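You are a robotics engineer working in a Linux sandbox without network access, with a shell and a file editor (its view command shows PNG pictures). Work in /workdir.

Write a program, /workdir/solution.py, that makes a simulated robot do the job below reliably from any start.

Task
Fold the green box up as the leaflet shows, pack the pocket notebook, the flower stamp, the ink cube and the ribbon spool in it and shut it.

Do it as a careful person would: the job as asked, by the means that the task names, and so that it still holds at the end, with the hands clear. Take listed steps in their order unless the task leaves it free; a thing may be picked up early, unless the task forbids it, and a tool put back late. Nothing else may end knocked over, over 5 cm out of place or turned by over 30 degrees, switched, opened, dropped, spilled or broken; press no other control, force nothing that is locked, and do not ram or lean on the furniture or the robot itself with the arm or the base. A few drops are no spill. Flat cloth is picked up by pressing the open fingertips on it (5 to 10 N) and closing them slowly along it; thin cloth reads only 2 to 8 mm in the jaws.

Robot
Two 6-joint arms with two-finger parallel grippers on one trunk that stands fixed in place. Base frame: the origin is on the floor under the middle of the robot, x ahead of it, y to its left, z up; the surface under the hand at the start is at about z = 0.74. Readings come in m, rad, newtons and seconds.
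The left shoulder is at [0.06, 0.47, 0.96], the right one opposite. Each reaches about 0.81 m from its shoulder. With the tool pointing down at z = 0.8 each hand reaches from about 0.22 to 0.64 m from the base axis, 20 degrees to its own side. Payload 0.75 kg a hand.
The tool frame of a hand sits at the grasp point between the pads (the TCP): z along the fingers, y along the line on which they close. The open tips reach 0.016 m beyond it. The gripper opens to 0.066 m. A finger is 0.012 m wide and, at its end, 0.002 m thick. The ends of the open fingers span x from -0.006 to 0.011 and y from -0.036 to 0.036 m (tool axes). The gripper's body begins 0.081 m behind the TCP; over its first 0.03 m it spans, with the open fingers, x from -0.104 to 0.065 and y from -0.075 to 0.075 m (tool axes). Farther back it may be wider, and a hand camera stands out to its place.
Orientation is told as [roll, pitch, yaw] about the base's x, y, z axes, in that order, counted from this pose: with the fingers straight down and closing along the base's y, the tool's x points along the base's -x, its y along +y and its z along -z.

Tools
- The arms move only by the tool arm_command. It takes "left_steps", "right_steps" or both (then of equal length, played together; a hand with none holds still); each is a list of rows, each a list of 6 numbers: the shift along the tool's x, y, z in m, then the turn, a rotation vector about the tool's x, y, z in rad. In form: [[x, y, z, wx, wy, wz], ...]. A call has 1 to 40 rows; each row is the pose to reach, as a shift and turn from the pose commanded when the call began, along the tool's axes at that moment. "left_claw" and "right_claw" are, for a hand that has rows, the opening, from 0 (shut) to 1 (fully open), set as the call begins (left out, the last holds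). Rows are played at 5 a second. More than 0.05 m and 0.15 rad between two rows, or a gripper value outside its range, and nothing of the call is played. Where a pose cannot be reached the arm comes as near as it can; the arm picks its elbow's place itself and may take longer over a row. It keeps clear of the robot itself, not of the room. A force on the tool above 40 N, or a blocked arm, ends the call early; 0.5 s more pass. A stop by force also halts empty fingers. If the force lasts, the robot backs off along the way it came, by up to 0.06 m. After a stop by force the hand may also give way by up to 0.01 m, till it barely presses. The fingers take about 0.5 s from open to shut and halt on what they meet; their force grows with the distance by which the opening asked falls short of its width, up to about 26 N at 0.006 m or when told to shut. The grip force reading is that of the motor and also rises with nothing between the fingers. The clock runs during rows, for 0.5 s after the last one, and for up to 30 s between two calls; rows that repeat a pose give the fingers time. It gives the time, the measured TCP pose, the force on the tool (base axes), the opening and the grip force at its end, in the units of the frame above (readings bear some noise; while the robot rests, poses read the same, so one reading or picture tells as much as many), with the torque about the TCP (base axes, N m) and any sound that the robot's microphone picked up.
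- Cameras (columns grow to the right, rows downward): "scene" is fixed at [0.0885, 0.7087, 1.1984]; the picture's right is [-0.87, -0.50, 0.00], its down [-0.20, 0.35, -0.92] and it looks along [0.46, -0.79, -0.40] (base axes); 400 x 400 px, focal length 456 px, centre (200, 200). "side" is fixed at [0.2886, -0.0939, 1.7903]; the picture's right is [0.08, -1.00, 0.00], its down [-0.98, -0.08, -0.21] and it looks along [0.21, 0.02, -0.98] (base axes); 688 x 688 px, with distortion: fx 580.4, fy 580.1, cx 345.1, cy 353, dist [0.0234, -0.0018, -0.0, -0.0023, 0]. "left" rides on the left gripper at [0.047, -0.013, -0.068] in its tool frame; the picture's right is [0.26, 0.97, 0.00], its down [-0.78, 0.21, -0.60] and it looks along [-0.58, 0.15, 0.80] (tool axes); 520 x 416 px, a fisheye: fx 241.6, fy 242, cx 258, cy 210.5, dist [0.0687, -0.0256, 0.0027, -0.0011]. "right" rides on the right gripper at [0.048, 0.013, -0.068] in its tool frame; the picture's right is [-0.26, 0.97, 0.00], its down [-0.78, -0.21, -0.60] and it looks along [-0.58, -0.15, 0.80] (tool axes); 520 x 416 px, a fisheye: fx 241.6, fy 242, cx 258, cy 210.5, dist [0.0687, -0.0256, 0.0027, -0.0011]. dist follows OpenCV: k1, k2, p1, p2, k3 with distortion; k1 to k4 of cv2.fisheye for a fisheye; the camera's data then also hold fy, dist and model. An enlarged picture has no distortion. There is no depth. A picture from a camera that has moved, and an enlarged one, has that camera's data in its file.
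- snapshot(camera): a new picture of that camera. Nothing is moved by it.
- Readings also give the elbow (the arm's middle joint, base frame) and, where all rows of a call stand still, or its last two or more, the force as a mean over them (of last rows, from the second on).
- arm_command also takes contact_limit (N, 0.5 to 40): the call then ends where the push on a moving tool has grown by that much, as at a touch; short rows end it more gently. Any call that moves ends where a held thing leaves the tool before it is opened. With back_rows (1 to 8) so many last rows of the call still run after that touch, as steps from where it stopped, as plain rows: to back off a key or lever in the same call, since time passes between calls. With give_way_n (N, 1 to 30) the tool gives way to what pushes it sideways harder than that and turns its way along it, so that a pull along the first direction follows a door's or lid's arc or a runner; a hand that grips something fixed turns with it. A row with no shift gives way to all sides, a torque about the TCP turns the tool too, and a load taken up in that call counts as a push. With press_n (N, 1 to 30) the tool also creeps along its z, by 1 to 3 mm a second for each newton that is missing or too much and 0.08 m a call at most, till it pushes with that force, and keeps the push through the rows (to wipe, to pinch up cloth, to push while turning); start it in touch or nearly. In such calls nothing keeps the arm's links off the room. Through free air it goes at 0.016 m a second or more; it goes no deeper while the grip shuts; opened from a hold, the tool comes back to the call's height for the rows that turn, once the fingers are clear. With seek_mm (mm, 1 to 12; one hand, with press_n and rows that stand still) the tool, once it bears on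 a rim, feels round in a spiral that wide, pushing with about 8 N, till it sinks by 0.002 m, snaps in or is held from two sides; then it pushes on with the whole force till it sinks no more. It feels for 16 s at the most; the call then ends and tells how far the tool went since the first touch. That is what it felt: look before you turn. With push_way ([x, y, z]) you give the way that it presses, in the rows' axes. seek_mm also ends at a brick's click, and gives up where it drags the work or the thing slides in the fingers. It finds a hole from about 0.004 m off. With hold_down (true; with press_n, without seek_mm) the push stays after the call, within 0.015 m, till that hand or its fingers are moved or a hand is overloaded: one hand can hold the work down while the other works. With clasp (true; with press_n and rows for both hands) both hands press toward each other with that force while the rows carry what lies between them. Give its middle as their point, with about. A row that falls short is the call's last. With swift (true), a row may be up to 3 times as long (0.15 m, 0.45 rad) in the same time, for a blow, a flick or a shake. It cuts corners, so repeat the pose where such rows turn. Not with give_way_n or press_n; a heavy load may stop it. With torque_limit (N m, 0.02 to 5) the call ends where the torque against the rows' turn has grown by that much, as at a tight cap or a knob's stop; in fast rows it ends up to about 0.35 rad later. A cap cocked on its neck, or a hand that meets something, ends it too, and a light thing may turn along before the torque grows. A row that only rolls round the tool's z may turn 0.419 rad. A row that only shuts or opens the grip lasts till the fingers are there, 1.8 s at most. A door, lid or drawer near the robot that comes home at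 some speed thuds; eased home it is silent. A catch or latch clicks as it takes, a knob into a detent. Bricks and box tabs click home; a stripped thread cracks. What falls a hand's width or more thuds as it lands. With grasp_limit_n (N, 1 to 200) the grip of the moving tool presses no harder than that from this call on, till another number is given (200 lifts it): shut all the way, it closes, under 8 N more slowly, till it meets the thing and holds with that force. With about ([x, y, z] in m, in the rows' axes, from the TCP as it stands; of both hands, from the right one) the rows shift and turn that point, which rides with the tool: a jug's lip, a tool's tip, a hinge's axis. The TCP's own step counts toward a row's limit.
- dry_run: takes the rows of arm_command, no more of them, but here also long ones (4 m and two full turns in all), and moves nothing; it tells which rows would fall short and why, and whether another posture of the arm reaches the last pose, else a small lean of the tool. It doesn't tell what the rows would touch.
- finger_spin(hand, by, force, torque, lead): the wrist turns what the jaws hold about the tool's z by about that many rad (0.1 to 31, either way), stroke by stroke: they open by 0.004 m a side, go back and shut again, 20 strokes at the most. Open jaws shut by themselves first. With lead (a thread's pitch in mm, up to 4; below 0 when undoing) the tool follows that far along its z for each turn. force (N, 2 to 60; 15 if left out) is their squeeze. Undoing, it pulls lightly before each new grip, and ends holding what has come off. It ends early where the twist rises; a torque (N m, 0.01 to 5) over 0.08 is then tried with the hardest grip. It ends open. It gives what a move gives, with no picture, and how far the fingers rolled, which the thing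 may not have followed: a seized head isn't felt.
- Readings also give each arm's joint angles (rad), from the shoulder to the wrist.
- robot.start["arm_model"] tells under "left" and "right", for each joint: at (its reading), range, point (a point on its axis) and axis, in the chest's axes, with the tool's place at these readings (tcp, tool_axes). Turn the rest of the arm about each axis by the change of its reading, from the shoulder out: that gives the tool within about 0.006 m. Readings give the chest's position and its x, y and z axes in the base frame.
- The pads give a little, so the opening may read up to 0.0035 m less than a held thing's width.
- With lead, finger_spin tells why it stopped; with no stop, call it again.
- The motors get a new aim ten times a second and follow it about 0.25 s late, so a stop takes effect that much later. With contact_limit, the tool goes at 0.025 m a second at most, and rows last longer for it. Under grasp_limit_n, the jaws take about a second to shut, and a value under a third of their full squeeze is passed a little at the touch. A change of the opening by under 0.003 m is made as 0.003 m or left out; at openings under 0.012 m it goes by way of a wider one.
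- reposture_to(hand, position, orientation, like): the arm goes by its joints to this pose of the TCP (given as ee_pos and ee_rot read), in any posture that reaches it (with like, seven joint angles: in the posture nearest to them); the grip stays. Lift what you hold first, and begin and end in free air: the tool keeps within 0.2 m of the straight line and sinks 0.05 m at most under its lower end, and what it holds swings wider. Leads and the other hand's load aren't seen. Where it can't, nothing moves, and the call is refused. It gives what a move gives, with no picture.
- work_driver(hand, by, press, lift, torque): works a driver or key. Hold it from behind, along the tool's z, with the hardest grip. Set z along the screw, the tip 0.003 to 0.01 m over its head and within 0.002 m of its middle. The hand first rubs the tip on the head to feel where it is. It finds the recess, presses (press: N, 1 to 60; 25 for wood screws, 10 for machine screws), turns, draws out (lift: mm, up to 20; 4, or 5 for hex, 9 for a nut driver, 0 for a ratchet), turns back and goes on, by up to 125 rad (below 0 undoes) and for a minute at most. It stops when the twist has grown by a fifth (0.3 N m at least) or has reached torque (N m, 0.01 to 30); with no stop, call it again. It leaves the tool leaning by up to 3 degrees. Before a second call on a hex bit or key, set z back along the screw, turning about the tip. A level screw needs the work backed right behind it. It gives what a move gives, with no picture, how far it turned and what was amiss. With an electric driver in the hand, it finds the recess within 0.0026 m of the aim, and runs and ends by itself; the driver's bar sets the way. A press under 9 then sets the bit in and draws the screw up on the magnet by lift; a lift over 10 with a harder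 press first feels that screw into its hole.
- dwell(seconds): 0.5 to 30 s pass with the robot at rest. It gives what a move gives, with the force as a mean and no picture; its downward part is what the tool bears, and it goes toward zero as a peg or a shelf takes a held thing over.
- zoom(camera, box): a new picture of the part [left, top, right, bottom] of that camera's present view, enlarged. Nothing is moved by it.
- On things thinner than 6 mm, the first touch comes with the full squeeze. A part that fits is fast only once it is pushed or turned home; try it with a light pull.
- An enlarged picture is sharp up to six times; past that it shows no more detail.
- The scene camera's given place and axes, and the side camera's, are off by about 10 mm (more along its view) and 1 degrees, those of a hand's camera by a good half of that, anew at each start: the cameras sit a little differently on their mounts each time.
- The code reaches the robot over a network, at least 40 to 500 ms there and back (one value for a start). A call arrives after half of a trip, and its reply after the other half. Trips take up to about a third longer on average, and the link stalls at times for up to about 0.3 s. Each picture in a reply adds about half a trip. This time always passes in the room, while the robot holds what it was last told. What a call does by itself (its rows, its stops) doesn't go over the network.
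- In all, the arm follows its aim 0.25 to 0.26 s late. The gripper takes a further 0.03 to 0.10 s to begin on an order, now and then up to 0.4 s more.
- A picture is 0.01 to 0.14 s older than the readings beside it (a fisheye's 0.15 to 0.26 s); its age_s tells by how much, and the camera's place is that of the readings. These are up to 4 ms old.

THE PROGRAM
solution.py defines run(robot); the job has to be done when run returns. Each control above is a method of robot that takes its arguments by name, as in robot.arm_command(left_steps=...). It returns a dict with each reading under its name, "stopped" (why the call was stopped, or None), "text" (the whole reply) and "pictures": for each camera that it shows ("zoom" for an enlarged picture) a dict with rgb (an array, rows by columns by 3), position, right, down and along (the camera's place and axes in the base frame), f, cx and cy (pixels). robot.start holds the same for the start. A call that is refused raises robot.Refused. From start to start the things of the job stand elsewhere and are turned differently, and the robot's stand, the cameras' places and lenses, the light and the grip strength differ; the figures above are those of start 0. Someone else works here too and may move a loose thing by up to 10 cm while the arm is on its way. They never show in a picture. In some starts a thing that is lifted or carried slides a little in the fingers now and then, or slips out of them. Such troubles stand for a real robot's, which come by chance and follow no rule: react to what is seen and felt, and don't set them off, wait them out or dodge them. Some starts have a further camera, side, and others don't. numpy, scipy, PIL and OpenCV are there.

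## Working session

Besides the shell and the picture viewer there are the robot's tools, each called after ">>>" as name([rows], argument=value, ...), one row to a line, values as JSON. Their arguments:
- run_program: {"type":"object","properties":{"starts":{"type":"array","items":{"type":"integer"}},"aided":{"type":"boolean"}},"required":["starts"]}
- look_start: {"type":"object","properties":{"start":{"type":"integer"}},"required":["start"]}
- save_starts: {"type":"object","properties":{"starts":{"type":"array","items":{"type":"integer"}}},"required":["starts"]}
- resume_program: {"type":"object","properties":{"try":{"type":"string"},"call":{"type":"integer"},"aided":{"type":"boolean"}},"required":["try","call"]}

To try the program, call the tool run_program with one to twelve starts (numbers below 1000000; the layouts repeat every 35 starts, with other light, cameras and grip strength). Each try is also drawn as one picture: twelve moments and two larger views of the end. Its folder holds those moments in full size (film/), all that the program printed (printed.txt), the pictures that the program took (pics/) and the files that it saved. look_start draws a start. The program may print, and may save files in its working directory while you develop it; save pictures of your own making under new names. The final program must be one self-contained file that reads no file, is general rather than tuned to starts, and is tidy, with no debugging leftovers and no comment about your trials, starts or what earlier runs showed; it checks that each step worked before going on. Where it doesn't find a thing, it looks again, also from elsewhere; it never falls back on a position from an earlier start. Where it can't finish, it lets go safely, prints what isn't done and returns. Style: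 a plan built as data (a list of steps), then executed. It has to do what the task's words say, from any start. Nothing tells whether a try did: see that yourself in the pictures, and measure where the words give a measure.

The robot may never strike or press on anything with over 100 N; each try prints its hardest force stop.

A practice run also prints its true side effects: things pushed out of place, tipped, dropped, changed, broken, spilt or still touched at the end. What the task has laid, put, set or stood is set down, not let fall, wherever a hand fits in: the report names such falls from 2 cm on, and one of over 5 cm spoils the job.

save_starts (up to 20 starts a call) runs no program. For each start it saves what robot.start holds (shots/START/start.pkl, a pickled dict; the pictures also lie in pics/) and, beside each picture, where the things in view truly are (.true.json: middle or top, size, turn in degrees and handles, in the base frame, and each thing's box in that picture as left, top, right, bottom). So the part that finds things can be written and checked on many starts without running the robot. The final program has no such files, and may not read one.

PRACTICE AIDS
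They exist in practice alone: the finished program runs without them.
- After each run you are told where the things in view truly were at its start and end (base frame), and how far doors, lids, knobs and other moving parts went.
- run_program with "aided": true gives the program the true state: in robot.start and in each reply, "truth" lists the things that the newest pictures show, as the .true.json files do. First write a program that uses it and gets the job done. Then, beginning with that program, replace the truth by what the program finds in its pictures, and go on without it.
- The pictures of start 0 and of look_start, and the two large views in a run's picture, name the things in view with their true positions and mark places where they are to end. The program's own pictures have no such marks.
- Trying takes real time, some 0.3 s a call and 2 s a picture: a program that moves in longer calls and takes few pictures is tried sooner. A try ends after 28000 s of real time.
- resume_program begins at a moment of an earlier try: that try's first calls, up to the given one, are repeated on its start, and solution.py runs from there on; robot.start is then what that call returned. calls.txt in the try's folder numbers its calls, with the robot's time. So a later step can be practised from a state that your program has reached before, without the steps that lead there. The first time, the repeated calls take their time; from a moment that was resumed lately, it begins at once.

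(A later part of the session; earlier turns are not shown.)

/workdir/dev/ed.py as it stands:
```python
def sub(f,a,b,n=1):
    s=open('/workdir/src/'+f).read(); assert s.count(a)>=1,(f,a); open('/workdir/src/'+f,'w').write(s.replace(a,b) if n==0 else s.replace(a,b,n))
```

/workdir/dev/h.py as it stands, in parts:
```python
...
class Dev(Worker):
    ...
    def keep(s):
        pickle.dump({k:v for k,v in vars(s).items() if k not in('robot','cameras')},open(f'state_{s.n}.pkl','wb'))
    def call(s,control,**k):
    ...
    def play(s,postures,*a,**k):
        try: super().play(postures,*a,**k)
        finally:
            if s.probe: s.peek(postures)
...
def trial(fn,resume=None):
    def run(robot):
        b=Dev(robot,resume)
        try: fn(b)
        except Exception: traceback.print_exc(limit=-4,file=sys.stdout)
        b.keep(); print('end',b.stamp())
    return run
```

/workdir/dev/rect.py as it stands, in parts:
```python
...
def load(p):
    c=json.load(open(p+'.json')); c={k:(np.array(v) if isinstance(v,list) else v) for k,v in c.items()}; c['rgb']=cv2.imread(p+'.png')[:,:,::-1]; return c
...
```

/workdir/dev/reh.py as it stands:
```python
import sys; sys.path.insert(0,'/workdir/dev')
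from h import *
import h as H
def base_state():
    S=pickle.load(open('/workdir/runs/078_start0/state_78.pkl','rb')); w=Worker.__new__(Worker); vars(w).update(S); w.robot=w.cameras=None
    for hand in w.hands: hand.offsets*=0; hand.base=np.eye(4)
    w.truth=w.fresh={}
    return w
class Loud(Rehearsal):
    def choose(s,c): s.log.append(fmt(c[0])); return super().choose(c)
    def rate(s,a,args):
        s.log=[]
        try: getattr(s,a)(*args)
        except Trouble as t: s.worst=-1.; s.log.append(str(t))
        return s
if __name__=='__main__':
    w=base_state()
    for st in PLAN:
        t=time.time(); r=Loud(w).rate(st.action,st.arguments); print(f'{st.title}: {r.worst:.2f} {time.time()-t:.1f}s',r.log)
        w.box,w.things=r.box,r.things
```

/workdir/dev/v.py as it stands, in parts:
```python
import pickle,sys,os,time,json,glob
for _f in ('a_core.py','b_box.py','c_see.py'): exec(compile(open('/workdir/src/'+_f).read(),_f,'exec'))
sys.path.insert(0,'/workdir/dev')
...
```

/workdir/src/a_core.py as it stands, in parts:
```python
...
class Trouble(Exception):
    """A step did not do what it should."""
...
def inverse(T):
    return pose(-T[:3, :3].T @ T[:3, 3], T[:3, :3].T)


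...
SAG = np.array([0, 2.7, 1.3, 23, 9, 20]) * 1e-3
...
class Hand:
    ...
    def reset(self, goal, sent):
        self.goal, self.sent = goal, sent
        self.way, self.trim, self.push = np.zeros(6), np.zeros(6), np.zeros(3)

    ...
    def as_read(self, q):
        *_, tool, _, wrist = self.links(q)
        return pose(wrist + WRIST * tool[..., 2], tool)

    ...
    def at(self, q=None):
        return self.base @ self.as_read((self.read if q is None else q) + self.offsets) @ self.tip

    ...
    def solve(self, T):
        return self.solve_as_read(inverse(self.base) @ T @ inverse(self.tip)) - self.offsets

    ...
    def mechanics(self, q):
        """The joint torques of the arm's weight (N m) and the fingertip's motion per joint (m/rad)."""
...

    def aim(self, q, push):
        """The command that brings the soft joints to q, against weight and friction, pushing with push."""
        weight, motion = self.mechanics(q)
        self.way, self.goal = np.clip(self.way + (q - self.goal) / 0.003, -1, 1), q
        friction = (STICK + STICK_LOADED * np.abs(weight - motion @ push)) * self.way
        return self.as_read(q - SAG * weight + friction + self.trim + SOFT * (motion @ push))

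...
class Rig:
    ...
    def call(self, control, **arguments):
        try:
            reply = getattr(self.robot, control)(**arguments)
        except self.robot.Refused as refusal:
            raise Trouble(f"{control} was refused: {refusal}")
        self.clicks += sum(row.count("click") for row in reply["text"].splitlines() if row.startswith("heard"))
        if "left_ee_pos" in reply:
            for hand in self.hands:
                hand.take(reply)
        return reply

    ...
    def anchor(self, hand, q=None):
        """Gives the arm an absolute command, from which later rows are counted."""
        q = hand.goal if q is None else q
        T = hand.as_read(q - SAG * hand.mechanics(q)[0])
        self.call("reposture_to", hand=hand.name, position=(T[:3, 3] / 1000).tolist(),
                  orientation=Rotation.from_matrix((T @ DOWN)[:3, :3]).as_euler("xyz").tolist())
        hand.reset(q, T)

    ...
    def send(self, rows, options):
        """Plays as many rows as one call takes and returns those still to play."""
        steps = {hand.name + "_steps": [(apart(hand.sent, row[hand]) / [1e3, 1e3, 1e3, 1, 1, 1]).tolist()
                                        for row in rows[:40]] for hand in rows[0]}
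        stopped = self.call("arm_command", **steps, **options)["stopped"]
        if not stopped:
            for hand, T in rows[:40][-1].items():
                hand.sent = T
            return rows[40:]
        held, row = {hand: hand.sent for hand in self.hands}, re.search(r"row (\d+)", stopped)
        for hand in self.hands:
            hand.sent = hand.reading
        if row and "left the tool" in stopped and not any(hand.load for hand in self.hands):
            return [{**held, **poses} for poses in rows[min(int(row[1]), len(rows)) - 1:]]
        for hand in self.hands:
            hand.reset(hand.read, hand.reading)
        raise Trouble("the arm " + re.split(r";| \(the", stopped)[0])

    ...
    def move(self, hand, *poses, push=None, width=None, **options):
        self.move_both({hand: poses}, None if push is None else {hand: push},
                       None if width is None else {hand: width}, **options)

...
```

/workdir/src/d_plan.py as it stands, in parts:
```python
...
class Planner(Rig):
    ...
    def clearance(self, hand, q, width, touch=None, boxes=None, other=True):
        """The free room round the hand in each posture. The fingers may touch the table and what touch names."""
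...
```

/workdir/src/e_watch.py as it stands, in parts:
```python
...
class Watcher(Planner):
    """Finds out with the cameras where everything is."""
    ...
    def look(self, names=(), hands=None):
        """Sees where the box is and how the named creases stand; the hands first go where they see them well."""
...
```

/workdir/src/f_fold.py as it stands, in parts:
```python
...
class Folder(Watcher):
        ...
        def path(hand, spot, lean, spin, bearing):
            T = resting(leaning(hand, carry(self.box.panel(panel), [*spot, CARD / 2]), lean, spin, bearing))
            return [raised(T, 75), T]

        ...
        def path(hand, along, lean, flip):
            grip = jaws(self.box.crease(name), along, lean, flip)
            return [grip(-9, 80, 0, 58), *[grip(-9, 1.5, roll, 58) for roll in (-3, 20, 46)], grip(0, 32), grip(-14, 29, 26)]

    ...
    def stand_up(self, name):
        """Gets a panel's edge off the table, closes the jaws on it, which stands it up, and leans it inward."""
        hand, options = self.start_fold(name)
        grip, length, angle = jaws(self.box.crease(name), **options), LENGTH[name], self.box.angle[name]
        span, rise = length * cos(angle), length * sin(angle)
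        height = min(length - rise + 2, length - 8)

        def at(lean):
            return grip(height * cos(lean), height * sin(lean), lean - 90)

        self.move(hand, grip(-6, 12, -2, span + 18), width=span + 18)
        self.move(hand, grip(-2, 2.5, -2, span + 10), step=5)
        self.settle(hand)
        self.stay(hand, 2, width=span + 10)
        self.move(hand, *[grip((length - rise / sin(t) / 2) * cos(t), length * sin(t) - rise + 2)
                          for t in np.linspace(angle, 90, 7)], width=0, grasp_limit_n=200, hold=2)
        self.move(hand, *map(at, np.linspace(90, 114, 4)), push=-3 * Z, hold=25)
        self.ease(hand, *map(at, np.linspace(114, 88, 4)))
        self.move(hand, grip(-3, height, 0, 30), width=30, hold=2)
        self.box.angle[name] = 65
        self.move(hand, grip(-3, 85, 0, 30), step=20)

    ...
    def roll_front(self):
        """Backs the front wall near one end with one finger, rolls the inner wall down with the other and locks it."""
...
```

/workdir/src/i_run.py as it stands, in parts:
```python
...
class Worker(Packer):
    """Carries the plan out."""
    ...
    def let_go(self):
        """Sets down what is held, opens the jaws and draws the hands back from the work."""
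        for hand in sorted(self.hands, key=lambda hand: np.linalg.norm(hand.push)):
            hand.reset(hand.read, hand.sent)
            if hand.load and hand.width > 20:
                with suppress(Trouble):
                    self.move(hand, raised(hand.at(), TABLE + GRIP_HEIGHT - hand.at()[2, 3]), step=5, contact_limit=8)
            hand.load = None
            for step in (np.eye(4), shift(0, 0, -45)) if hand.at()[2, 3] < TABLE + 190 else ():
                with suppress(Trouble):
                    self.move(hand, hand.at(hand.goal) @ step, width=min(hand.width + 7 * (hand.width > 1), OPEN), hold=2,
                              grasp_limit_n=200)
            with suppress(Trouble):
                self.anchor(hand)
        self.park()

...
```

>>> resume_program(try="088_start0", call=597, aided=true)

```text
start 0: the program ran to its end; ended at 1808 s after 486 calls; force stops 1, the hardest at 40 N; side effects: none; picture: runs/090_start0/film.png
truly, at the start (base frame, m): green box middle [0.487, -0.109, 0.741], turned -1.0 degrees; pocket notebook middle [0.627, 0.297, 0.748], turned -35.0 degrees; green box inside top [0.487, -0.107, 0.743], turned -1.0 degrees; flower stamp middle [0.43, 0.277, 0.75], turned 10.0 degrees; ink cube middle [0.37, -0.438, 0.75], turned -88.0 degrees; ribbon spool middle [0.558, -0.429, 0.749], turned -169.0 degrees; green box left front ear middle [0.376, -0.215, 0.741], turned to -0.0 degrees (shut 90.0, open 0.0); green box left side middle [0.377, -0.108, 0.741], turned to 0.0 degrees (shut 90.0, open 0.0); green box front wall middle [0.486, -0.214, 0.741], turned to -0.0 degrees (shut 90.0, open 0.0); green box wall top middle [0.486, -0.241, 0.741], turned to -0.0 degrees (shut 90.0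, open 0.0); green box inner wall middle [0.485, -0.268, 0.741], turned to 0.0 degrees (shut 90.0, open 0.0); green box left lid wing middle [0.39, 0.101, 0.741], turned to 0.0 degrees (shut 90.0, open 0.0); green box left back ear middle [0.379, -0.003, 0.741], turned to 0.0 degrees (shut 90.0, open 0.0); green box back wall middle [0.489, -0.004, 0.741], turned to -0.0 degrees (shut 90.0, open 0.0); green box right front ear middle [0.596, -0.218, 0.741], turned to -0.0 degrees (shut 90.0, open 0.0); green box lid middle [0.49, 0.096, 0.741], turned to 0.0 degrees (shut 90.0, open 0.0)
truly, at the end (base frame, m): green box middle [0.41, -0.08, 0.742], turned -2.0 degrees; pocket notebook middle [0.627, 0.297, 0.748], turned -35.0 degrees; green box inside top [0.41, -0.078, 0.743], turned -2.0 degrees; flower stamp middle [0.418, 0.462, 0.75], turned -1.0 degrees; ink cube middle [0.37, -0.438, 0.75], turned -88.0 degrees; ribbon spool middle [0.558, -0.429, 0.749], turned -169.0 degrees
truly, parts that move: green box left front ear turns from 90 (shut) to 0 (open) degrees: -0 at the start, -0 to 90.2 on the way, 89.6 at the end; green box left side turns from 90 (shut) to 0 (open) degrees: 0 at the start, 0 to 90.6 on the way, 90.4 at the end; green box front wall turns from 90 (shut) to 0 (open) degrees: -0 at the start, -0 to 90.7 on the way, 89.5 at the end; green box wall top turns from 90 (shut) to 0 (open) degrees: -0 at the start, -0 to 88.9 on the way, 81.3 at the end; green box inner wall turns from 90 (shut) to 0 (open) degrees: 0 at the start, 0 to 136.6 on the way, 97.8 at the end; green box left lid wing turns from 90 (shut) to 0 (open) degrees: 0 at the start, 0 to 170.2 on the way, 98.9 at the end; green box left back ear turns from 90 (shut)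 to 0 (open) degrees: 0 at the start, 0 to 85.3 on the way, 85 at the end; green box back wall turns from 90 (shut) to 0 (open) degrees: -0 at the start, -0.2 to 3.2 on the way, -0.1 at the end
2 -2 10] F[-1 -0 -6] w24 g0
  698 (422,-77,-0.6) fw=89 wt=87 iw=92 l [ 46 -4 106] miss[ 1 -1 -3] F[-9 10 -8] w0 g22
  look 707 (467,-126,-30.2) err(0.8,0.6,0.1) fw=89/89 wt=83/82 iw=98/97
#13 lift the lid flap [707 p144 1140s real 180 cpu 12]
  aside flower stamp
  way 707 l 0.98 go=0,si=180,le=0,fl=1
  things 712 fs(430,279,8.2) err(0.0,0.9,-1)
  things 724 fs(418,463,90.7) err(0.2,0.7,2)
  slide (410,-80,0.0)
  way 724 l 0.38 sp=205,le=20,sp=135
  way 724 r 0.94 sp=0,le=10,sp=0
  look 755 (413,-79,-9.6) err(-0.6,-0.4,-0.0) 
  way 755 l 0.98 al=-15,le=0,fl=0
  TEXT 772 stopped in row 3 (left hand): the held thing left the tool
  look 778 (412,-84,-8.9) err(-0.8,-0.8,0.1) lf=24/23
  TEXT 785 stopped in row 2 (left hand): the force on the tool passed its limit at 40 N (the readings are from after the stop)
While trying to lift the lid flap: the arm stopped in row 2 (left hand): the force on the tool passed its limit at 40 N.
  look 799 (416,-88,-9.0) err(1.1,0.0,0.1) lbe=80/85 lf=24/24
  way 801 l 0.97 al=-30,le=0,fl=0
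  look 825 (416,-88,-8.7) err(1.0,-0.3,0.1) lbe=80/85 lf=65/65
#14 fold the lid flap [825 p172 1342s real 314 cpu 31]
  way 825 l 1.00 al=0,le=0,sp=0
  way 827 r 0.92 sp=(-45, 15),le=20,sp=45,be=0
  look 857 (416,-87,-8.7) err(1.0,-0.4,0.0) lbe=80/85 lf=86/85
#15 lift the left lid wing [857 p179 1396s real 370 cpu 37]
  way 857 l 0.86 al=40,le=8,fl=1
  TEXT 873 stopped in row 3 (left hand): the held thing left the tool
  look 879 (419,-88,-8.7) err(0.7,-0.2,0.0) llw=26/24
  look 898 (423,-91,-8.8) err(1.0,-1.0,0.2) llw=65/65
#16 fold the left lid wing [898 p189 1470s real 443 cpu 44]
  way 898 l 0.96 al=20,le=0,sp=315
  way 900 r 0.81 sp=(45, 15),le=30,sp=135,be=0
  look 930 (423,-90,-8.9) err(1.3,-0.5,0.1) llw=80/80
  way 930 l 0.92 al=40,le=0,sp=90
  way 932 r 0.88 sp=(-20, 15),le=30,sp=90,be=30
  look 968 (424,-89,-9.0) err(1.1,-0.4,0.0) llw=99/99
#17 lift the right lid wing [968 p203 1606s real 583 cpu 63]
  slide (410,-80,0.0)
  way 968 l 0.94 sp=205,le=10,sp=0
  way 968 r 0.94 sp=0,le=10,sp=45
  look 1000 (410,-79,-4.9) err(-0.3,0.3,-0.0) 
  way 1000 l 0.57 al=-30,le=0,fl=1
  look 1023 (405,-80,-3.5) err(-1.3,-1.0,-0.0) rlw=18/17
  look 1039 (402,-80,-3.6) err(0.9,-0.9,0.1) wt=51/81 rlw=67
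#18 fold the right lid wing [1039 p220 1724s real 670 cpu 76]
  way 1039 l 0.91 al=-40,le=0,sp=225
  way 1041 r 0.92 sp=(-45, 15),le=20,sp=45,be=-30
  look 1075 (409,-75,-0.7) err(1.2,-1.4,0.2) wt=51/81 rlw=87/85
end [1083 p227 1808s real 714 cpu 82]
```

```bash
cd /workdir; head -48 runs/090_start0/printed.txt | tail -36| cut -c1-150; grep -n "" runs/090_start0/trace.txt | awk -F: '{print substr($0, index($0,$2))}' | awk '$1>=694 && $1<=790' | cut -c1-190
```

```text
  625 (417,-73,-2.1) fw=47 wt=4 iw=70 r [-41  9 44] miss[-0 -0 -2] F[5 2 2] w66 g0
  627 (417,-73,-2.1) fw=47 wt=4 iw=70 r [-42  9 47] miss[-1 -0 2] F[-2 -1 -6] w66 g0
  629 (417,-73,-2.1) fw=47 wt=4 iw=70 r [-39 10 45] miss[1 1 0] F[9 4 2] w66 g0
  631 (417,-73,-2.1) fw=90 wt=4 iw=70 r [-41 -12 65] miss[-1 1 1] F[0 5 4] w66 g0
  633 (417,-73,-2.1) fw=90 wt=4 iw=70 r [-42 -15 59] miss[-1 -1 3] F[-0 3 -6] w66 g0
  635 (417,-73,-1.7) fw=90 wt=4 iw=70 r [-43 -14 58] miss[-3 -1 5] F[1 6 3] w60 g1
  637 (417,-73,-1.7) fw=90 wt=4 iw=70 r [-41 -16 52] miss[-1 -1 3] F[ 1 4 -6] w55 g1
  639 (417,-72,-1.7) fw=90 wt=5 iw=76 r [-41 -18 48] miss[-1 -3 4] F[ 3 5 -5] w50 g2
  641 (418,-72,-1.7) fw=90 wt=8 iw=98 r [-39 -18 37] miss[ 1 -3 -0] F[10 7 3] w44 g0
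  643 (418,-72,-1.6) fw=90 wt=9 iw=111 r [-39 -16 33] miss[ 1 -2 0] F[10 8 5] w36 g2
  645 (418,-72,-1.6) fw=90 wt=11 iw=122 r [-39 -14 28] miss[ 1 -3 -0] F[10 8 6] w32 g1
  647 (418,-72,-1.6) fw=90 wt=10 iw=137 r [-37 -11 22] miss[ 3 -3 -1] F[8 7 4] w25 g4
  TEXT 648 stopped in row 3 (right hand): the held thing left the tool
  650 (419,-72,-0.9) fw=90 wt=19 iw=135 r [-39 -10 22] miss[ 2 -3 2] F[-1 -1 -0] w21 g4
  652 (419,-72,-0.9) fw=90 wt=23 iw=134 r [-39 -10 24] miss[ 2 -7 3] F[ 1 -0 -1] w19 g8
  654 (419,-72,-1.0) fw=91 wt=36 iw=130 r [-39 -7 21] miss[ 2 -4 1] F[3 1 1] w14 g19
  656 (420,-71,-0.2) fw=91 wt=40 iw=129 r [-41 -8 30] miss[-0 -5 10] F[-11 -9 -10] w13 g17
  658 (420,-72,0.2) fw=91 wt=39 iw=129 r [-42 -8 31] miss[-1 -5 11] F[-14 -9 -10] w14 g18
  660 (420,-72,0.1) fw=91 wt=35 iw=130 r [-41 -8 29] miss[-0 -5 9] F[-10 -8 -12] w15 g22
  662 (419,-73,0.1) fw=91 wt=28 iw=133 r [-40 -7 27] miss[ 0 -4 7] F[-14 -7 -13] w17 g26
  664 (418,-74,0.5) fw=91 wt=54 iw=124 r [-40 -3 23] miss[ 0 -0 3] F[11 6 5] w9 g26
  667 (418,-74,0.4) fw=91 wt=58 iw=121 l [ -37 -124  4] miss[-1 2 1] F[-1 -0 -2] w0 g20
  669 (418,-74,0.2) fw=91 wt=58 iw=121 l [ -37 -124  89] miss[-1 3 11] F[-0 -0 -6] w0 g21
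  671 (420,-73,-0.2) fw=91 wt=58 iw=120 r [-41 -4 24] miss[-1 -1 4] F[11 8 1] w9 g8
  way 671 l 1.00 al=45,le=65,sw=0,fl=1
  674 (421,-72,-0.5) fw=91 wt=58 iw=120 l [ 43 -1 122] miss[-2 2 12] F[ 2 -2 3] w0 g20
  677 (421,-72,-0.5) fw=91 wt=58 iw=120 l [46 -3 61] miss[ 1 0 -1] F[ 8 -10  5] w0 g20
  679 (422,-72,-1.3) fw=91 wt=59 iw=120 l [47 -2 52] miss[2 1 3] F[ 6 -7 9] w0 g20
  681 (423,-73,-1.2) fw=91 wt=59 iw=120 l [46 -2 52] miss[1 1 3] F[ 2 -1 11] w0 g21
  683 (423,-73,-1.2) fw=90 wt=60 iw=119 l [46 -2 52] miss[1 1 2] F[ 0 2 20] w0 g20
  685 (423,-73,-1.3) fw=90 wt=67 iw=113 l [46 -1 50] miss[1 2 1] F[-2 1 29] w0 g20
  TEXT 686 heard: click, click
  687 (423,-73,-1.5) fw=90 wt=89 iw=92 l [45 -3 48] miss[ 0 0 -2] F[ 4 -2 35] w0 g21
  690 (423,-73,-1.4) fw=90 wt=89 iw=92 l [46 -3 49] miss[ 1 -0 -1] F[ 3 -5 3] w0 g21
  692 (423,-73,-1.4) fw=90 wt=89 iw=92 r [-42 -4 23] miss[-2 -1 3] F[-1 -1 -2] w24 g0
  694 (423,-73,-1.4) fw=90 wt=89 iw=92 r [-43 -5 23] miss[-2 -2 3] F[-5 -4 -1] w24 g0
695 1119s let_up:36<lock_front:327 | l [-46 -79 49] m[-1 0 -1] F[-3 3 3] w0 g21 | r* [42 -77 105] m[2 2 10] F[1 0 -6] w24 g0
697 1121s lock_front:328<roll_front:289 | l* [-46 -78 106] m[-1 1 -3] F[9 -10 -8] w0 g22 | r [42 -77 106] m[2 2 11] F[1 0 -6] w24 g0
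699 1126s travel:144<visit:67 | l [-46 -78 107] m[-1 1 -2] F[4 -4 -5] w0 g22
700 1127s visit:68<lookout:80 | l [-46 -78 108] m[-1 1 -2] F[4 -4 -5] w0 g22
701 1136s travel:144<visit:67 | l* [-71 35 149] m[-9 -30 -26] F[8 -10 -3] w66 g0
702 1139s travel:144<visit:67 | l* [-61 66 173] m[1 1 -2] F[7 -10 -2] w66 g0
703 1140s visit:68<lookout:80 | l [-61 66 173] m[0 1 -1] F[5 -5 -4] w66 g0
708 1151s travel:144<park:154 | l [-157 49 175] m[0 1 0] F[4 -2 -3] w66 g0
709 1152s anchor:258<park:155 | l [-157 49 175] m[0 1 0] F[5 -2 -2] w66 g0
710 1155s travel:144<approach:26 | l* [-245 333 99] m[0 0 0] F[9 1 -3] w66 g0
711 1156s anchor:258<approach:27 | l [-245 333 99] m[0 0 0] F[2 0 -1] w66 g0
713 1157s put:129<put_aside:167 | l* [-247 333 28] m[-1 -1 -1] F[1 1 3] w60 g0
714 1158s settle:346<put:130 | l* [-245 334 28] m[0 0 0] F[10 1 -5] w60 g0
715 1160s put:131<put_aside:167 | l* [-245 334 4] m[0 0 0] F[2 0 3] w60 g0
716 1163s put:135<put_aside:167 | l* [-245 334 4] m[0 0 -1] F[2 -1 5] w37 g20
717 1166s put:141<put_aside:167 | l* [-350 486 18] m[0 0 0] F[6 5 -5] w37 g21
718 1167s put:145<put_aside:167 | l* [-351 486 12] m[-1 0 0] F[1 1 4] w37 g21
719 1168s settle:346<put:146 | l* [-350 488 12] m[0 1 0] F[-5 -2 2] w37 g20
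720 1169s settle:346<put:146 | l* [-350 486 12] m[0 0 0] F[-6 -4 3] w37 g20
721 1170s set_down:110<put:147 | l* [-350 486 4] m[0 0 0] F[-4 -2 3] w37 g20
722 1172s set_down:112<put:147 | l* [-349 487 4] m[1 0 0] F[-2 -1 4] w54 g0
723 1174s set_down:113<put:147 | l* [-352 486 73] m[-2 -1 -1] F[-1 -1 -6] w54 g0
725 1179s travel:144<park:154
726 1180s anchor:258<park:155
727 1188s travel:144<approach:26 | l* [-6 233 98] m[-6 28 20] F[-19 1 0] w0 g21
728 1190s travel:144<approach:26 | l* [-3 202 76] m[-3 -3 -3] F[-19 2 1] w0 g20
729 1190s anchor:258<approach:27 | l [-1 203 83] m[-1 -2 4] F[-18 3 0] w0 g20
730 1194s travel:144<approach:26 | l [-1 203 83] m[-1 -2 5] F[-16 2 0] w0 g20 | r* [-2 -1 77] m[-2 -1 0] F[-4 -9 1] w0 g20
731 1194s anchor:258<approach:27 | l [-1 203 83] m[-1 -2 5] F[-17 0 0] w0 g20 | r [-2 -1 77] m[-2 -1 0] F[-2 -7 -2] w0 g21
735 1197s drag:191<slide:227 | l* [-2 204 6] m[-2 -1 -2] F[1 0 4] w0 g20 | r [-1 -1 78] m[-1 -1 0] F[-3 -7 -2] w0 g20
736 1198s press:30<drag:192 | l* [-2 204 2] m[-2 -1 -1] F[2 0 6] w0 g20 | r [-1 -1 78] m[-1 -1 1] F[-2 -6 -1] w0 g20
737 1199s press:31<drag:192 | l* [-2 204 2] m[-2 -1 -1] F[-3 1 9] w0 g20 | r [-1 -1 78] m[-1 -1 1] F[-2 -6 0] w0 g20
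738 1200s press:32<drag:192 | l* [-2 204 2] m[-2 -1 -1] F[1 1 10] w0 g20 | r [-1 -1 78] m[-1 -1 1] F[-3 -5 0] w0 g20
739 1202s drag:191<slide:227 | l [-2 204 2] m[-2 -1 -1] F[0 0 10] w0 g20 | r* [-1 0 7] m[-1 0 -1] F[1 3 3] w0 g20
740 1203s press:30<drag:192 | l [-2 204 2] m[-2 -1 -1] F[1 0 10] w0 g20 | r* [-1 -1 3] m[-1 -1 0] F[0 -2 8] w0 g20
741 1204s press:31<drag:192 | l [-2 204 2] m[-2 -1 -1] F[2 0 10] w0 g21 | r* [-1 -1 3] m[-1 -1 0] F[-2 -2 10] w0 g20
742 1205s press:32<drag:192 | l [-2 204 2] m[-2 -1 -1] F[1 -1 10] w0 g20 | r* [-1 -1 2] m[-1 -1 0] F[0 1 14] w0 g21
743 1210s drag:193<slide:227 | l* [-177 197 1] m[0 9 -2] F[11 1 8] w0 g20 | r* [-72 9 2] m[1 -2 0] F[5 7 9] w0 g20
744 1211s let_up:35<drag:197 | l* [-1 207 3] m[-1 2 -1] F[3 -3 -4] w0 g21 | r [0 -3 2] m[0 -3 0] F[7 3 9] w0 g20
745 1212s let_up:36<drag:197 | l* [-2 207 76] m[-2 2 -3] F[-1 1 -7] w0 g20 | r [0 -3 2] m[0 -3 0] F[8 2 8] w0 g20
746 1214s let_up:35<drag:197 | l [-2 206 77] m[-2 1 -2] F[0 1 -6] w0 g20 | r* [-1 -2 3] m[-1 -2 0] F[-1 -1 -4] w0 g20
747 1215s let_up:36<drag:197 | l [-1 206 77] m[-1 1 -1] F[0 0 -6] w0 g20 | r* [-1 -1 76] m[-1 -1 -1] F[0 -1 -6] w0 g20
748 1217s travel:144<visit:67 | l [-1 206 78] m[-1 1 0] F[0 -1 -5] w0 g21 | r* [-49 -75 178] m[0 0 0] F[6 7 0] w66 g0
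749 1218s visit:68<lookout:80 | l [-1 205 78] m[-1 0 0] F[1 0 -5] w0 g20 | r [-49 -75 177] m[-1 -1 0] F[7 7 0] w66 g0
750 1222s travel:144<visit:67 | l* [-4 93 179] m[-1 1 -2] F[-9 10 -2] w66 g0 | r [-49 -76 177] m[-1 -1 0] F[5 6 -1] w66 g0
751 1223s visit:68<lookout:80 | l [-4 92 179] m[-1 0 -1] F[-8 9 -1] w66 g0 | r [-50 -76 177] m[-1 -1 0] F[6 6 -1] w66 g0
756 1231s travel:144<park:154 | l [-21 89 180] m[-1 -1 -1] F[-6 6 0] w66 g0
757 1232s anchor:258<park:155 | l [-21 89 180] m[-1 -1 -1] F[-6 5 0] w66 g0
758 1236s travel:144<approach:26 | l* [-17 302 78] m[-2 0 -1] F[12 -5 -3] w66 g0
759 1236s anchor:258<approach:27 | l [-17 302 79] m[-2 0 -1] F[-3 1 -2] w66 g0
763 1239s pinch:80<start_fold:116 | l* [-17 300 5] m[-2 0 0] F[3 -1 3] w51 g0
764 1240s settle:346<pinch:81 | l* [-17 301 4] m[-2 1 -2] F[0 0 2] w51 g0
765 1241s settle:346<pinch:81 | l* [-15 300 5] m[0 0 0] F[0 0 -6] w51 g0
766 1242s press:30<pinch:82 | l* [-14 299 0] m[1 -1 -1] F[-6 3 4] w51 g0
767 1244s press:31<pinch:82 | l* [-14 299 -1] m[1 -1 -1] F[-5 1 9] w51 g0
768 1245s press:32<pinch:82 | l* [-14 299 -1] m[1 -1 -1] F[1 -1 20] w51 g0
769 1246s pinch:84<start_fold:116 | l* [-14 297 -1] m[1 -3 -1] F[-2 3 17] w46 g10
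770 1252s pinch:86<start_fold:116 | l* [-13 297 12] m[2 4 -3] F[-5 10 19] w37 g7
771 1256s pinch:88<start_fold:116 | l* [-13 294 14] m[2 5 -3] F[0 2 14] w36 g10
772 1257s pinch:89<start_fold:116 | l* [-16 290 20] m[-1 0 -1] F[0 0 1] w29 g0
773 1258s pinch:89<start_fold:116 | l* [-14 289 25] m[1 -1 5] F[3 -3 -6] w29 g0
774 1260s pinch:90<start_fold:116 | l* [-13 292 52] m[2 -1 7] F[11 -8 -4] w53 g0
775 1261s start_fold:118<stand_up:123 | l* [-13 302 76] m[2 0 6] F[11 -4 -3] w66 g0
779 1264s stand_up:131<perform:182 | l* [-12 301 18] m[3 -1 8] F[3 -2 2] w54 g0
780 1265s stand_up:132<perform:182 | l* [-13 301 7] m[2 -1 6] F[1 -1 4] w54 g0
781 1266s settle:346<stand_up:133 | l* [-13 302 4] m[2 -1 2] F[1 -1 3] w54 g0
782 1267s settle:346<stand_up:133 | l* [-14 304 2] m[1 2 1] F[-9 4 2] w54 g0
783 1268s settle:346<stand_up:133 | l* [-15 303 1] m[0 0 -1] F[-9 4 2] w54 g0
784 1270s stand_up:134<perform:182 | l* [-16 301 1] m[-1 -1 0] F[-8 4 2] w46 g0
785 1271s stand_up:135<perform:182 | l* [-10 300 7] m[5 19 -18] F[4 -2 2] w26 g0
786 1272s let_go:161<perform:173 | l* [-11 299 7] m[0 -1 0] F[10 -4 -5] w33 g0
787 1274s let_go:161<perform:173 | l* [-11 301 55] m[-1 -1 4] F[-1 -1 -6] w40 g0
788 1274s anchor:258<let_go:164 | l [-12 302 56] m[-1 0 4] F[-7 3 2] w40 g0
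789 1275s anchor:258<let_go:164 | l [-12 302 56] m[-1 0 4] F[-6 2 1] w40 g0
790 1281s travel:144<park:154
```

View /workdir/runs/090_start0/film.png

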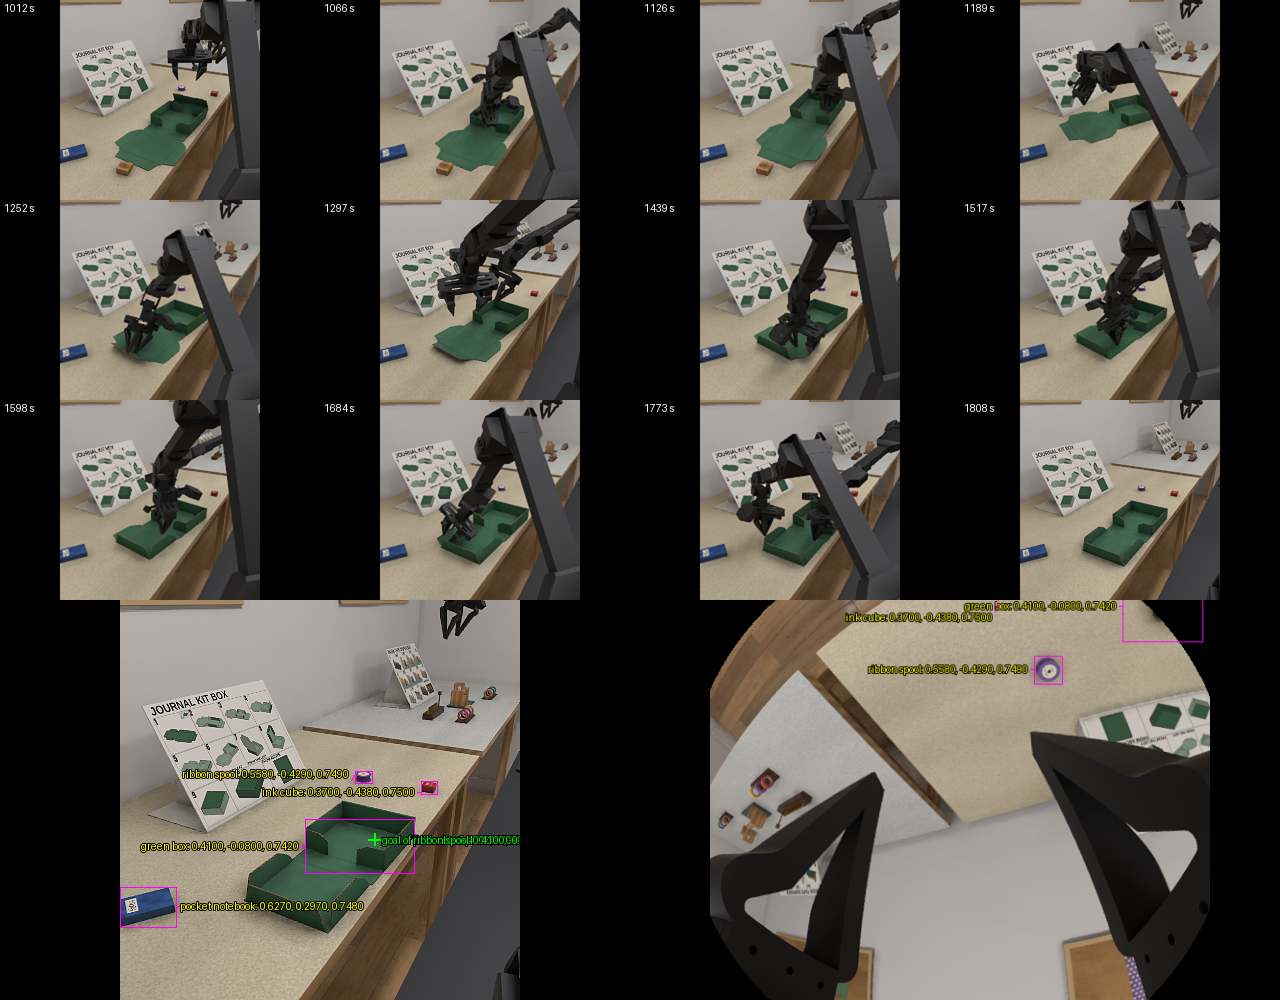

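```bash
cd /workdir; cat > /tmp/e.py <<'EOF'
import sys; sys.path.insert(0,'/workdir/dev')
from ed import sub
sub('a_core.py','''        for hand in self.hands:
            hand.sent = hand.reading
        if row''','''        for hand in self.hands:
            hand.sent = hand.bearing(hand.read)
        if row''')
sub('a_core.py','''            hand.reset(hand.read, hand.reading)
        raise Trouble("the arm "''','''            hand.reset(hand.read, hand.sent)
        raise Trouble("the arm "''')
sub('a_core.py','''        T = hand.as_read(q - SAG * hand.mechanics(q)[0])
''','''        T = hand.bearing(q)
''')
sub('a_core.py','''    def aim(self, q, push):''','''    def bearing(self, q):
        """The command under which the arm's weight leaves it at q."""
        return self.as_read(q - SAG * self.mechanics(q)[0])

    def aim(self, q, push):''')
sub('f_fold.py','''width=0, grasp_limit_n=200, hold=2)
        self.move(hand, *map(at, np.linspace(90, 114, 4)), push=-3 * Z, hold=25)''','''width=0, grasp_limit_n=15, hold=2)
        self.move(hand, *map(at, np.linspace(90, 114, 4)), width=0, grasp_limit_n=200, push=-3 * Z, hold=25)''')
EOF
python /tmp/e.py; cat > /tmp/t.py <<'EOF'
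import sys; sys.path.insert(0,'/workdir/dev')
from reh import *
S=pickle.load(open('/workdir/runs/088_start0/state_597.pkl','rb')); w=Worker.__new__(Worker); vars(w).update(S); w.robot=w.cameras=None
r=Loud(w).rate('roll_front',[]); print(r.log)
route=r.route
def f(hand,q,width):
    P=np.array(route(hand,q,width)); room=r.clearance(hand,P,width); print(hand.name,len(P),np.round(hand.goal,2),np.round(q,2)); print(room); print((inverse(r.box.place)@hand.at(P))[::3,:3,3].round().tolist()); return list(P)
r.route=f
np.set_printoptions(precision=2)
Watcher.look.__get__(r)
r.note_things=lambda *a:0
Watcher.look(r,FRONT_WALLS)
EOF
python /tmp/t.py; awk '$1>=900 && $1<=968' runs/090_start0/trace.txt | grep -v "visit\|park\|anchor" | cut -c1-170; ls runs/090_start0; sed -n '697,704p' runs/090_start0/calls.txt | cut -c1-200
```

```text
['r 0.88 le=-15,fl=0', 'l 0.88 sp=(36, 45),le=30,sp=90,be=0', 'l 1.00 al=45,le=65,sw=0,fl=1']
right 21 [0.58 0.82 1.   0.19 1.55 0.67] [ 0.7  -0.04  2.04  0.07  0.72 -0.01]
[ 33.34  40.32  42.72  51.15  49.45  48.42  48.14  48.67  50.08  52.41  55.67  59.85  64.92  70.83  77.53  84.95  93.04 101.72  89.46  78.93  63.44]
[[35.0, -83.0, 131.0], [8.0, -103.0, 234.0], [-4.0, -103.0, 240.0], [-19.0, -108.0, 243.0], [-37.0, -117.0, 245.0], [-57.0, -130.0, 243.0], [-64.0, -133.0, 226.0]]
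left 25 [0.93 0.89 1.24 1.67 0.54 2.82] [ 1.    0.35  1.67  0.1   0.4  -0.01]
[ 32.69  34.66  38.45  45.03  53.45  51.31  49.32  51.62  57.7   65.25  69.27  69.02  67.19  66.03  65.85  66.98  69.54  73.6   79.31  86.46  92.69 100.19 104.98  99.89  97.55]
[[-49.0, -76.0, 111.0], [-61.0, -63.0, 114.0], [-69.0, -48.0, 119.0], [-74.0, -30.0, 123.0], [-77.0, -12.0, 129.0], [-76.0, 8.0, 137.0], [-73.0, 28.0, 147.0], [-68.0, 47.0, 159.0], [-62.0, 65.0, 175.0]]
901 1487s travel:144<approach:26 | r* [49 142 81] m[4 -1 3] F[-5 -9 2] w0 g20
906 1490s with_holder:68<sweep:157 | r* [45 143 8] m[0 -1 0] F[-3 -4 4] w0 g21
907 1492s press:30<with_holder:70 | r* [46 144 4] m[1 0 1] F[-9 -13 8] w0 g21
908 1493s press:31<with_holder:70 | r* [46 144 4] m[1 0 1] F[-2 -3 11] w0 g20
909 1494s press:32<with_holder:70 | r* [46 144 4] m[1 0 1] F[-2 -2 16] w0 g20
910 1498s travel:144<approach:26 | l* [-125 225 61] m[-1 0 0] F[0 -2 4] w0 g20 | r [46 144 4] m[1 0 0] F[-1 -2 17] w0 g20
912 1500s sweep:164<lay_over:187 | l* [-125 225 1] m[-1 0 0] F[1 -2 3] w0 g20 | r [46 144 4] m[1 0 0] F[-1 -2 17] w0 g20
913 1502s sweep:170<lay_over:187 | l* [-93 226 30] m[6 1 3] F[-9 6 3] w0 g20 | r [46 144 4] m[1 0 0] F[-1 -2 17] w0 g20
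914 1503s sweep:170<lay_over:187 | l* [-82 226 28] m[0 1 -1] F[-11 5 2] w0 g20 | r [46 144 4] m[1 0 0] F[-1 -1 16] w0 g21
915 1505s sweep:170<lay_over:187 | l* [-73 224 24] m[-4 -1 -1] F[-12 4 4] w0 g21 | r [46 144 4] m[1 0 0] F[-1 -1 17] w0 g20
916 1506s sweep:170<lay_over:187 | l* [-64 224 14] m[-5 -1 -3] F[-11 5 6] w0 g20 | r [46 144 4] m[1 0 0] F[-1 -1 17] w0 g20
917 1517s sweep:174<lay_over:187 | l [-62 224 13] m[-4 -1 -4] F[-7 3 4] w0 g20 | r [46 144 4] m[1 0 0] F[0 0 17] w0 g20
918 1519s sweep:175<lay_over:187 | l* [-99 227 27] m[3 2 2] F[10 -6 -1] w0 g21 | r [46 144 4] m[1 0 0] F[0 -1 17] w0 g20
919 1520s let_up:35<sweep:177 | l* [-99 227 27] m[2 2 2] F[7 -4 -2] w0 g20 | r [46 144 4] m[1 0 0] F[0 -1 18] w0 g20
920 1522s let_up:36<sweep:177 | l* [-103 227 84] m[-1 2 -1] F[0 1 -6] w0 g21 | r [46 144 4] m[1 0 0] F[0 -1 17] w0 g20
921 1523s let_up:35<sweep:178 | l [-102 227 84] m[-1 2 -1] F[0 1 -6] w0 g20 | r* [46 144 4] m[1 0 1] F[-5 -9 7] w0 g20
922 1524s let_up:36<sweep:178 | l [-102 227 85] m[-1 2 0] F[1 0 -6] w0 g21 | r* [45 141 76] m[0 -3 -3] F[1 1 -6] w0 g21
933 1552s travel:144<approach:26 | r* [-20 141 76] m[0 -2 -1] F[-8 -12 1] w0 g21
938 1555s with_holder:68<sweep:157 | r* [-21 140 5] m[-1 -3 -3] F[-7 -12 4] w0 g20
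939 1556s settle:346<with_holder:69 | r* [-18 145 9] m[2 1 1] F[-8 -13 3] w0 g20
940 1557s settle:346<with_holder:69 | r* [-22 143 5] m[-2 0 -2] F[3 4 0] w0 g21
941 1558s press:30<with_holder:70 | r* [-22 143 2] m[-2 -1 0] F[-4 -7 8] w0 g20
942 1559s press:31<with_holder:70 | r* [-22 143 2] m[-2 -1 0] F[0 1 13] w0 g21
943 1560s press:32<with_holder:70 | r* [-22 143 2] m[-2 -1 -1] F[4 3 18] w0 g20
944 1568s travel:144<approach:26 | l* [-115 246 76] m[-2 0 0] F[0 -1 3] w0 g19 | r [-22 143 2] m[-2 -1 -1] F[2 2 18] w0 g21
946 1570s sweep:164<lay_over:187 | l* [-115 245 16] m[-2 0 0] F[3 -2 4] w0 g18 | r [-22 143 2] m[-2 -1 -1] F[2 2 18] w0 g20
947 1571s sweep:170<lay_over:187 | l* [-83 247 30] m[4 2 1] F[-9 5 2] w0 g18 | r [-22 143 2] m[-2 -1 -1] F[1 1 18] w0 g20
948 1573s sweep:170<lay_over:187 | l* [-72 247 27] m[0 2 0] F[-10 6 2] w0 g18 | r [-22 143 2] m[-2 -1 -1] F[1 1 18] w0 g21
949 1574s sweep:170<lay_over:187 | l* [-64 246 19] m[-3 1 -1] F[-11 5 3] w0 g19 | r [-22 143 2] m[-2 0 -1] F[1 1 18] w0 g20
950 1576s sweep:170<lay_over:187 | l* [-57 246 5] m[-3 1 -2] F[-9 4 6] w0 g18 | r [-22 143 2] m[-2 0 -1] F[0 0 17] w0 g21
951 1576s settle:346<sweep:173 | l* [-57 246 6] m[-3 1 -2] F[10 -6 -1] w0 g18 | r [-22 143 2] m[-2 0 -1] F[1 0 18] w0 g20
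952 1578s settle:346<sweep:173 | l* [-58 246 6] m[-4 1 -2] F[9 -6 -3] w0 g19 | r [-22 143 2] m[-2 0 -1] F[-1 0 18] w0 g20
953 1578s settle:346<sweep:173 | l* [-58 246 6] m[-4 1 -2] F[8 -6 -3] w0 g18 | r [-22 143 2] m[-2 0 -1] F[1 1 18] w0 g20
954 1579s settle:346<sweep:173 | l* [-58 246 7] m[-4 1 -1] F[9 -6 -2] w0 g18 | r [-22 143 2] m[-2 0 -1] F[1 0 18] w0 g20
955 1590s sweep:174<lay_over:187 | l [-59 246 8] m[-5 1 0] F[5 -4 0] w0 g18 | r [-22 143 2] m[-2 0 -1] F[-1 0 17] w0 g20
956 1593s sweep:175<lay_over:187 | l* [-102 247 24] m[0 2 -1] F[8 -6 -5] w0 g18 | r [-22 143 2] m[-2 0 -1] F[-1 0 17] w0 g20
957 1594s let_up:35<sweep:177 | l* [-102 247 24] m[0 2 -1] F[7 -5 -5] w0 g18 | r [-22 143 2] m[-2 0 -1] F[-1 -1 17] w0 g20
958 1595s let_up:36<sweep:177 | l* [-104 246 83] m[-2 1 -1] F[-1 0 -6] w0 g19 | r [-22 143 2] m[-2 0 -1] F[0 0 18] w0 g20
959 1596s let_up:35<sweep:178 | l [-104 246 84] m[-2 1 -1] F[0 -1 -5] w0 g18 | r* [-22 143 2] m[-2 0 0] F[-8 -13 7] w0 g21
960 1598s let_up:36<sweep:178 | l [-104 246 84] m[-2 1 -1] F[2 1 -6] w0 g19 | r* [-22 142 76] m[-2 -1 -2] F[1 0 -6] w0 g21
calls.txt
cams.pkl
film
film.png
look_1000.pkl
look_1023.pkl
look_1039.pkl
look_1075.pkl
look_707.pkl
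look_755.pkl
look_778.pkl
look_799.pkl
look_825.pkl
look_857.pkl
look_879.pkl
look_898.pkl
look_930.pkl
look_968.pkl
pics
printed.txt
solution.py
state_1039.pkl
state_1083.pkl
state_707.pkl
state_825.pkl
state_857.pkl
state_898.pkl
state_968.pkl
trace.txt
697 1121.2 s arm_command
698 1121.3 s zoom
699 1126.2 s arm_command
700 1127.3 s dwell
701 1136.1 s arm_command
702 1138.8 s arm_command
703 1139.9 s dwell
704 1140.0 s snapshot
```

```bash
cd /workdir; cat > solution.py <<'EOF'
import sys; sys.path.insert(0,'/workdir/dev')
from h import *
def go(b):
    b.roll_front()
    b.keep()
    b.probe=['front wall']
    def travel(hand,T,width=None):
        q = hand.solve(T) if np.ndim(T) == 2 else T
        hand.trim = np.zeros(6); P=b.route(hand, q, max(hand.width, width or 0))
        for i in range(0,len(P),5): b.play({hand:P[i:i+5]}, {hand: np.zeros(3)},None if width is None else {hand: width})
    b.travel=travel
    try: b.look(FRONT_WALLS)
    finally: b.probe=None; del b.travel
run=trial(go,(88,597))
EOF
```

```text
(no output)
```

>>> resume_program(try="088_start0", call=597, aided=true)

```text
start 0: the program ran to its end; ended at 1133 s after 80 calls; force stops 0; side effects: none; picture: runs/091_start0/film.png
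truly, at the start (base frame, m): green box middle [0.487, -0.109, 0.741], turned -1.0 degrees; pocket notebook middle [0.627, 0.297, 0.748], turned -35.0 degrees; green box inside top [0.487, -0.107, 0.743], turned -1.0 degrees; flower stamp middle [0.43, 0.277, 0.75], turned 10.0 degrees; ink cube middle [0.37, -0.438, 0.75], turned -88.0 degrees; ribbon spool middle [0.558, -0.429, 0.749], turned -169.0 degrees; green box left front ear middle [0.376, -0.215, 0.741], turned to -0.0 degrees (shut 90.0, open 0.0); green box left side middle [0.377, -0.108, 0.741], turned to 0.0 degrees (shut 90.0, open 0.0); green box front wall middle [0.486, -0.214, 0.741], turned to -0.0 degrees (shut 90.0, open 0.0); green box wall top middle [0.486, -0.241, 0.741], turned to -0.0 degrees (shut 90.0, open 0.0); green box inner wall middle [0.485, -0.268, 0.741], turned to 0.0 degrees (shut 90.0, open 0.0); green box left lid wing middle [0.39, 0.101, 0.741], turned to 0.0 degrees (shut 90.0, open 0.0); green box left back ear middle [0.379, -0.003, 0.741], turned to 0.0 degrees (shut 90.0, open 0.0); green box back wall middle [0.489, -0.004, 0.741], turned to -0.0 degrees (shut 90.0, open 0.0); green box right front ear middle [0.596, -0.218, 0.741], turned to -0.0 degrees (shut 90.0, open 0.0); green box lid middle [0.49, 0.096, 0.741], turned to 0.0 degrees (shut 90.0, open 0.0)
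truly, at the end (base frame, m): green box middle [0.463, -0.127, 0.742], turned -29.0 degrees; pocket notebook middle [0.627, 0.297, 0.748], turned -35.0 degrees; green box inside top [0.464, -0.126, 0.743], turned -29.0 degrees; flower stamp middle [0.43, 0.279, 0.75], turned 9.0 degrees; ink cube middle [0.37, -0.438, 0.75], turned -88.0 degrees; ribbon spool middle [0.558, -0.429, 0.749], turned -169.0 degrees; green box wall top middle [0.425, -0.196, 0.789], turned to 82.1 degrees (shut 90.0, open 0.0); green box left side middle [0.388, -0.085, 0.765], turned to 90.4 degrees (shut 90.0, open 0.0); green box left front ear middle [0.375, -0.168, 0.765], turned to 89.6 degrees (shut 90.0, open 0.0); green box left back ear middle [0.45, -0.028, 0.765], turned to 85.2 degrees (shut 90.0, open 0.0); green box front wall middle [0.423, -0.199, 0.765], turned to 89.4 degrees (shut 90.0, open 0.0); green box inner wall middle [0.426, -0.193, 0.766], turned to 96.9 degrees (shut 90.0, open 0.0); green box right front ear middle [0.474, -0.224, 0.765], turned to 89.6 degrees (shut 90.0, open 0.0); green box back wall middle [0.515, -0.036, 0.742], turned to -0.1 degrees (shut 90.0, open 0.0); green box left lid wing middle [0.478, 0.103, 0.742], turned to 0.4 degrees (shut 90.0, open 0.0); green box right side middle [0.538, -0.17, 0.765], turned to 90.5 degrees (shut 90.0, open 0.0)
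truly, parts that move: green box left front ear turns from 90 (shut) to 0 (open) degrees: -0 at the start, -0 to 90.2 on the way, 89.6 at the end; green box left side turns from 90 (shut) to 0 (open) degrees: 0 at the start, 0 to 90.4 on the way, 90.4 at the end; green box front wall turns from 90 (shut) to 0 (open) degrees: -0 at the start, -0 to 90.7 on the way, 89.4 at the end; green box wall top turns from 90 (shut) to 0 (open) degrees: -0 at the start, -0 to 89.2 on the way, 82.1 at the end; green box inner wall turns from 90 (shut) to 0 (open) degrees: 0 at the start, 0 to 135.1 on the way, 96.9 at the end; green box left lid wing turns from 90 (shut) to 0 (open) degrees: 0 at the start, 0 to 0.4 on the way, 0.4 at the end; green box left back ear turns from 90 (shut) to 0 (open) degrees: 0 at the start, 0 to 85.3 on the way, 85.2 at the end; green box back wall turns from 90 (shut) to 0 (open) degrees: -0 at the start, -0.7 to 1 on the way, -0.1 at the end
  way 597 r 0.88 le=-15,fl=0
  way 599 l 0.88 sp=(36, 45),le=30,sp=90,be=0
  TEXT 624 stopped in row 3 (right hand): the held thing left the tool
  way 633 l 1.00 al=45,le=65,sw=0,fl=1
  TEXT 646 heard: click, click
  653 (416,-76,-0.9) fw=89 r [ -4 21 234] miss[ 0 0 -2] F[-14 -10  3] w66 g0
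  655 (416,-76,-0.7) fw=89 r [ 19 27 241] miss[-0 -0 -2] F[-9 -8 2] w66 g0
  657 (416,-76,-0.7) fw=89 r [ 50 44 241] miss[-0 0 -3] F[-8 -6 2] w66 g0
  659 (416,-76,-0.8) fw=89 r [ 59 46 207] miss[ 2 0 -5] F[2 2 2] w66 g0
  661 (416,-76,-0.8) fw=89 r [ 53 40 193] miss[ 2 1 -4] F[1 1 2] w66 g0
  664 (471,-84,-39.7) fw=89 l [ 64 -25 112] miss[ 0 -1 -4] F[-9 11 -6] w66 g0
  666 (462,-120,-28.5) fw=89 l [ 73 -53 120] miss[-1 -1 -3] F[-7 8 -6] w66 g0
  668 (462,-120,-28.5) fw=89 l [ 76 -84 133] miss[-1 -1 -1] F[-8 10 -4] w66 g0
  670 (462,-120,-28.5) fw=89 l [ 71 -117 149] miss[-1 -1 -2] F[-8 11 -2] w66 g0
  672 (462,-120,-28.5) fw=89 l [ 61 -147 173] miss[-0 -0 -1] F[-7 9 -3] w66 g0
  look 677 (463,-120,-28.4) err(0.4,0.1,0.2) fw=89/89 wt=87/82 iw=98/97
end [677 p144 1133s real 124 cpu 9]
```

```bash
cd /workdir; ls runs/091_start0/state*; cat > solution.py <<'EOF'
import sys; sys.path.insert(0,'/workdir/dev')
from h import *
def go(b):
    def travel(hand,T,width=None):
        q = hand.solve(T) if np.ndim(T) == 2 else T
        hand.trim = np.zeros(6); P=b.route(hand, q, max(hand.width, width or 0))
        if hand is b.right: return b.play({hand:P}, {hand: np.zeros(3)},{hand: width})
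        b.probe=['front wall']
        for i in range(0,6):
            r=b.call('snapshot',camera='scene'); cv2.imwrite(f'k{i}.png',r['pictures']['scene']['rgb'][...,::-1])
            r=b.call('dwell',seconds=0.5); print(r['left_joint angles'],hand.read.round(2).tolist())
            b.play({hand:P[i:i+1]}, {hand: np.zeros(3)},None if width is None else {hand: width})
        raise Trouble('x')
    b.travel=travel
    try: b.look(FRONT_WALLS)
    finally: b.probe=None; del b.travel
run=trial(go,(91,651))
EOF
```

```text
runs/091_start0/state_651.pkl
runs/091_start0/state_677.pkl
```

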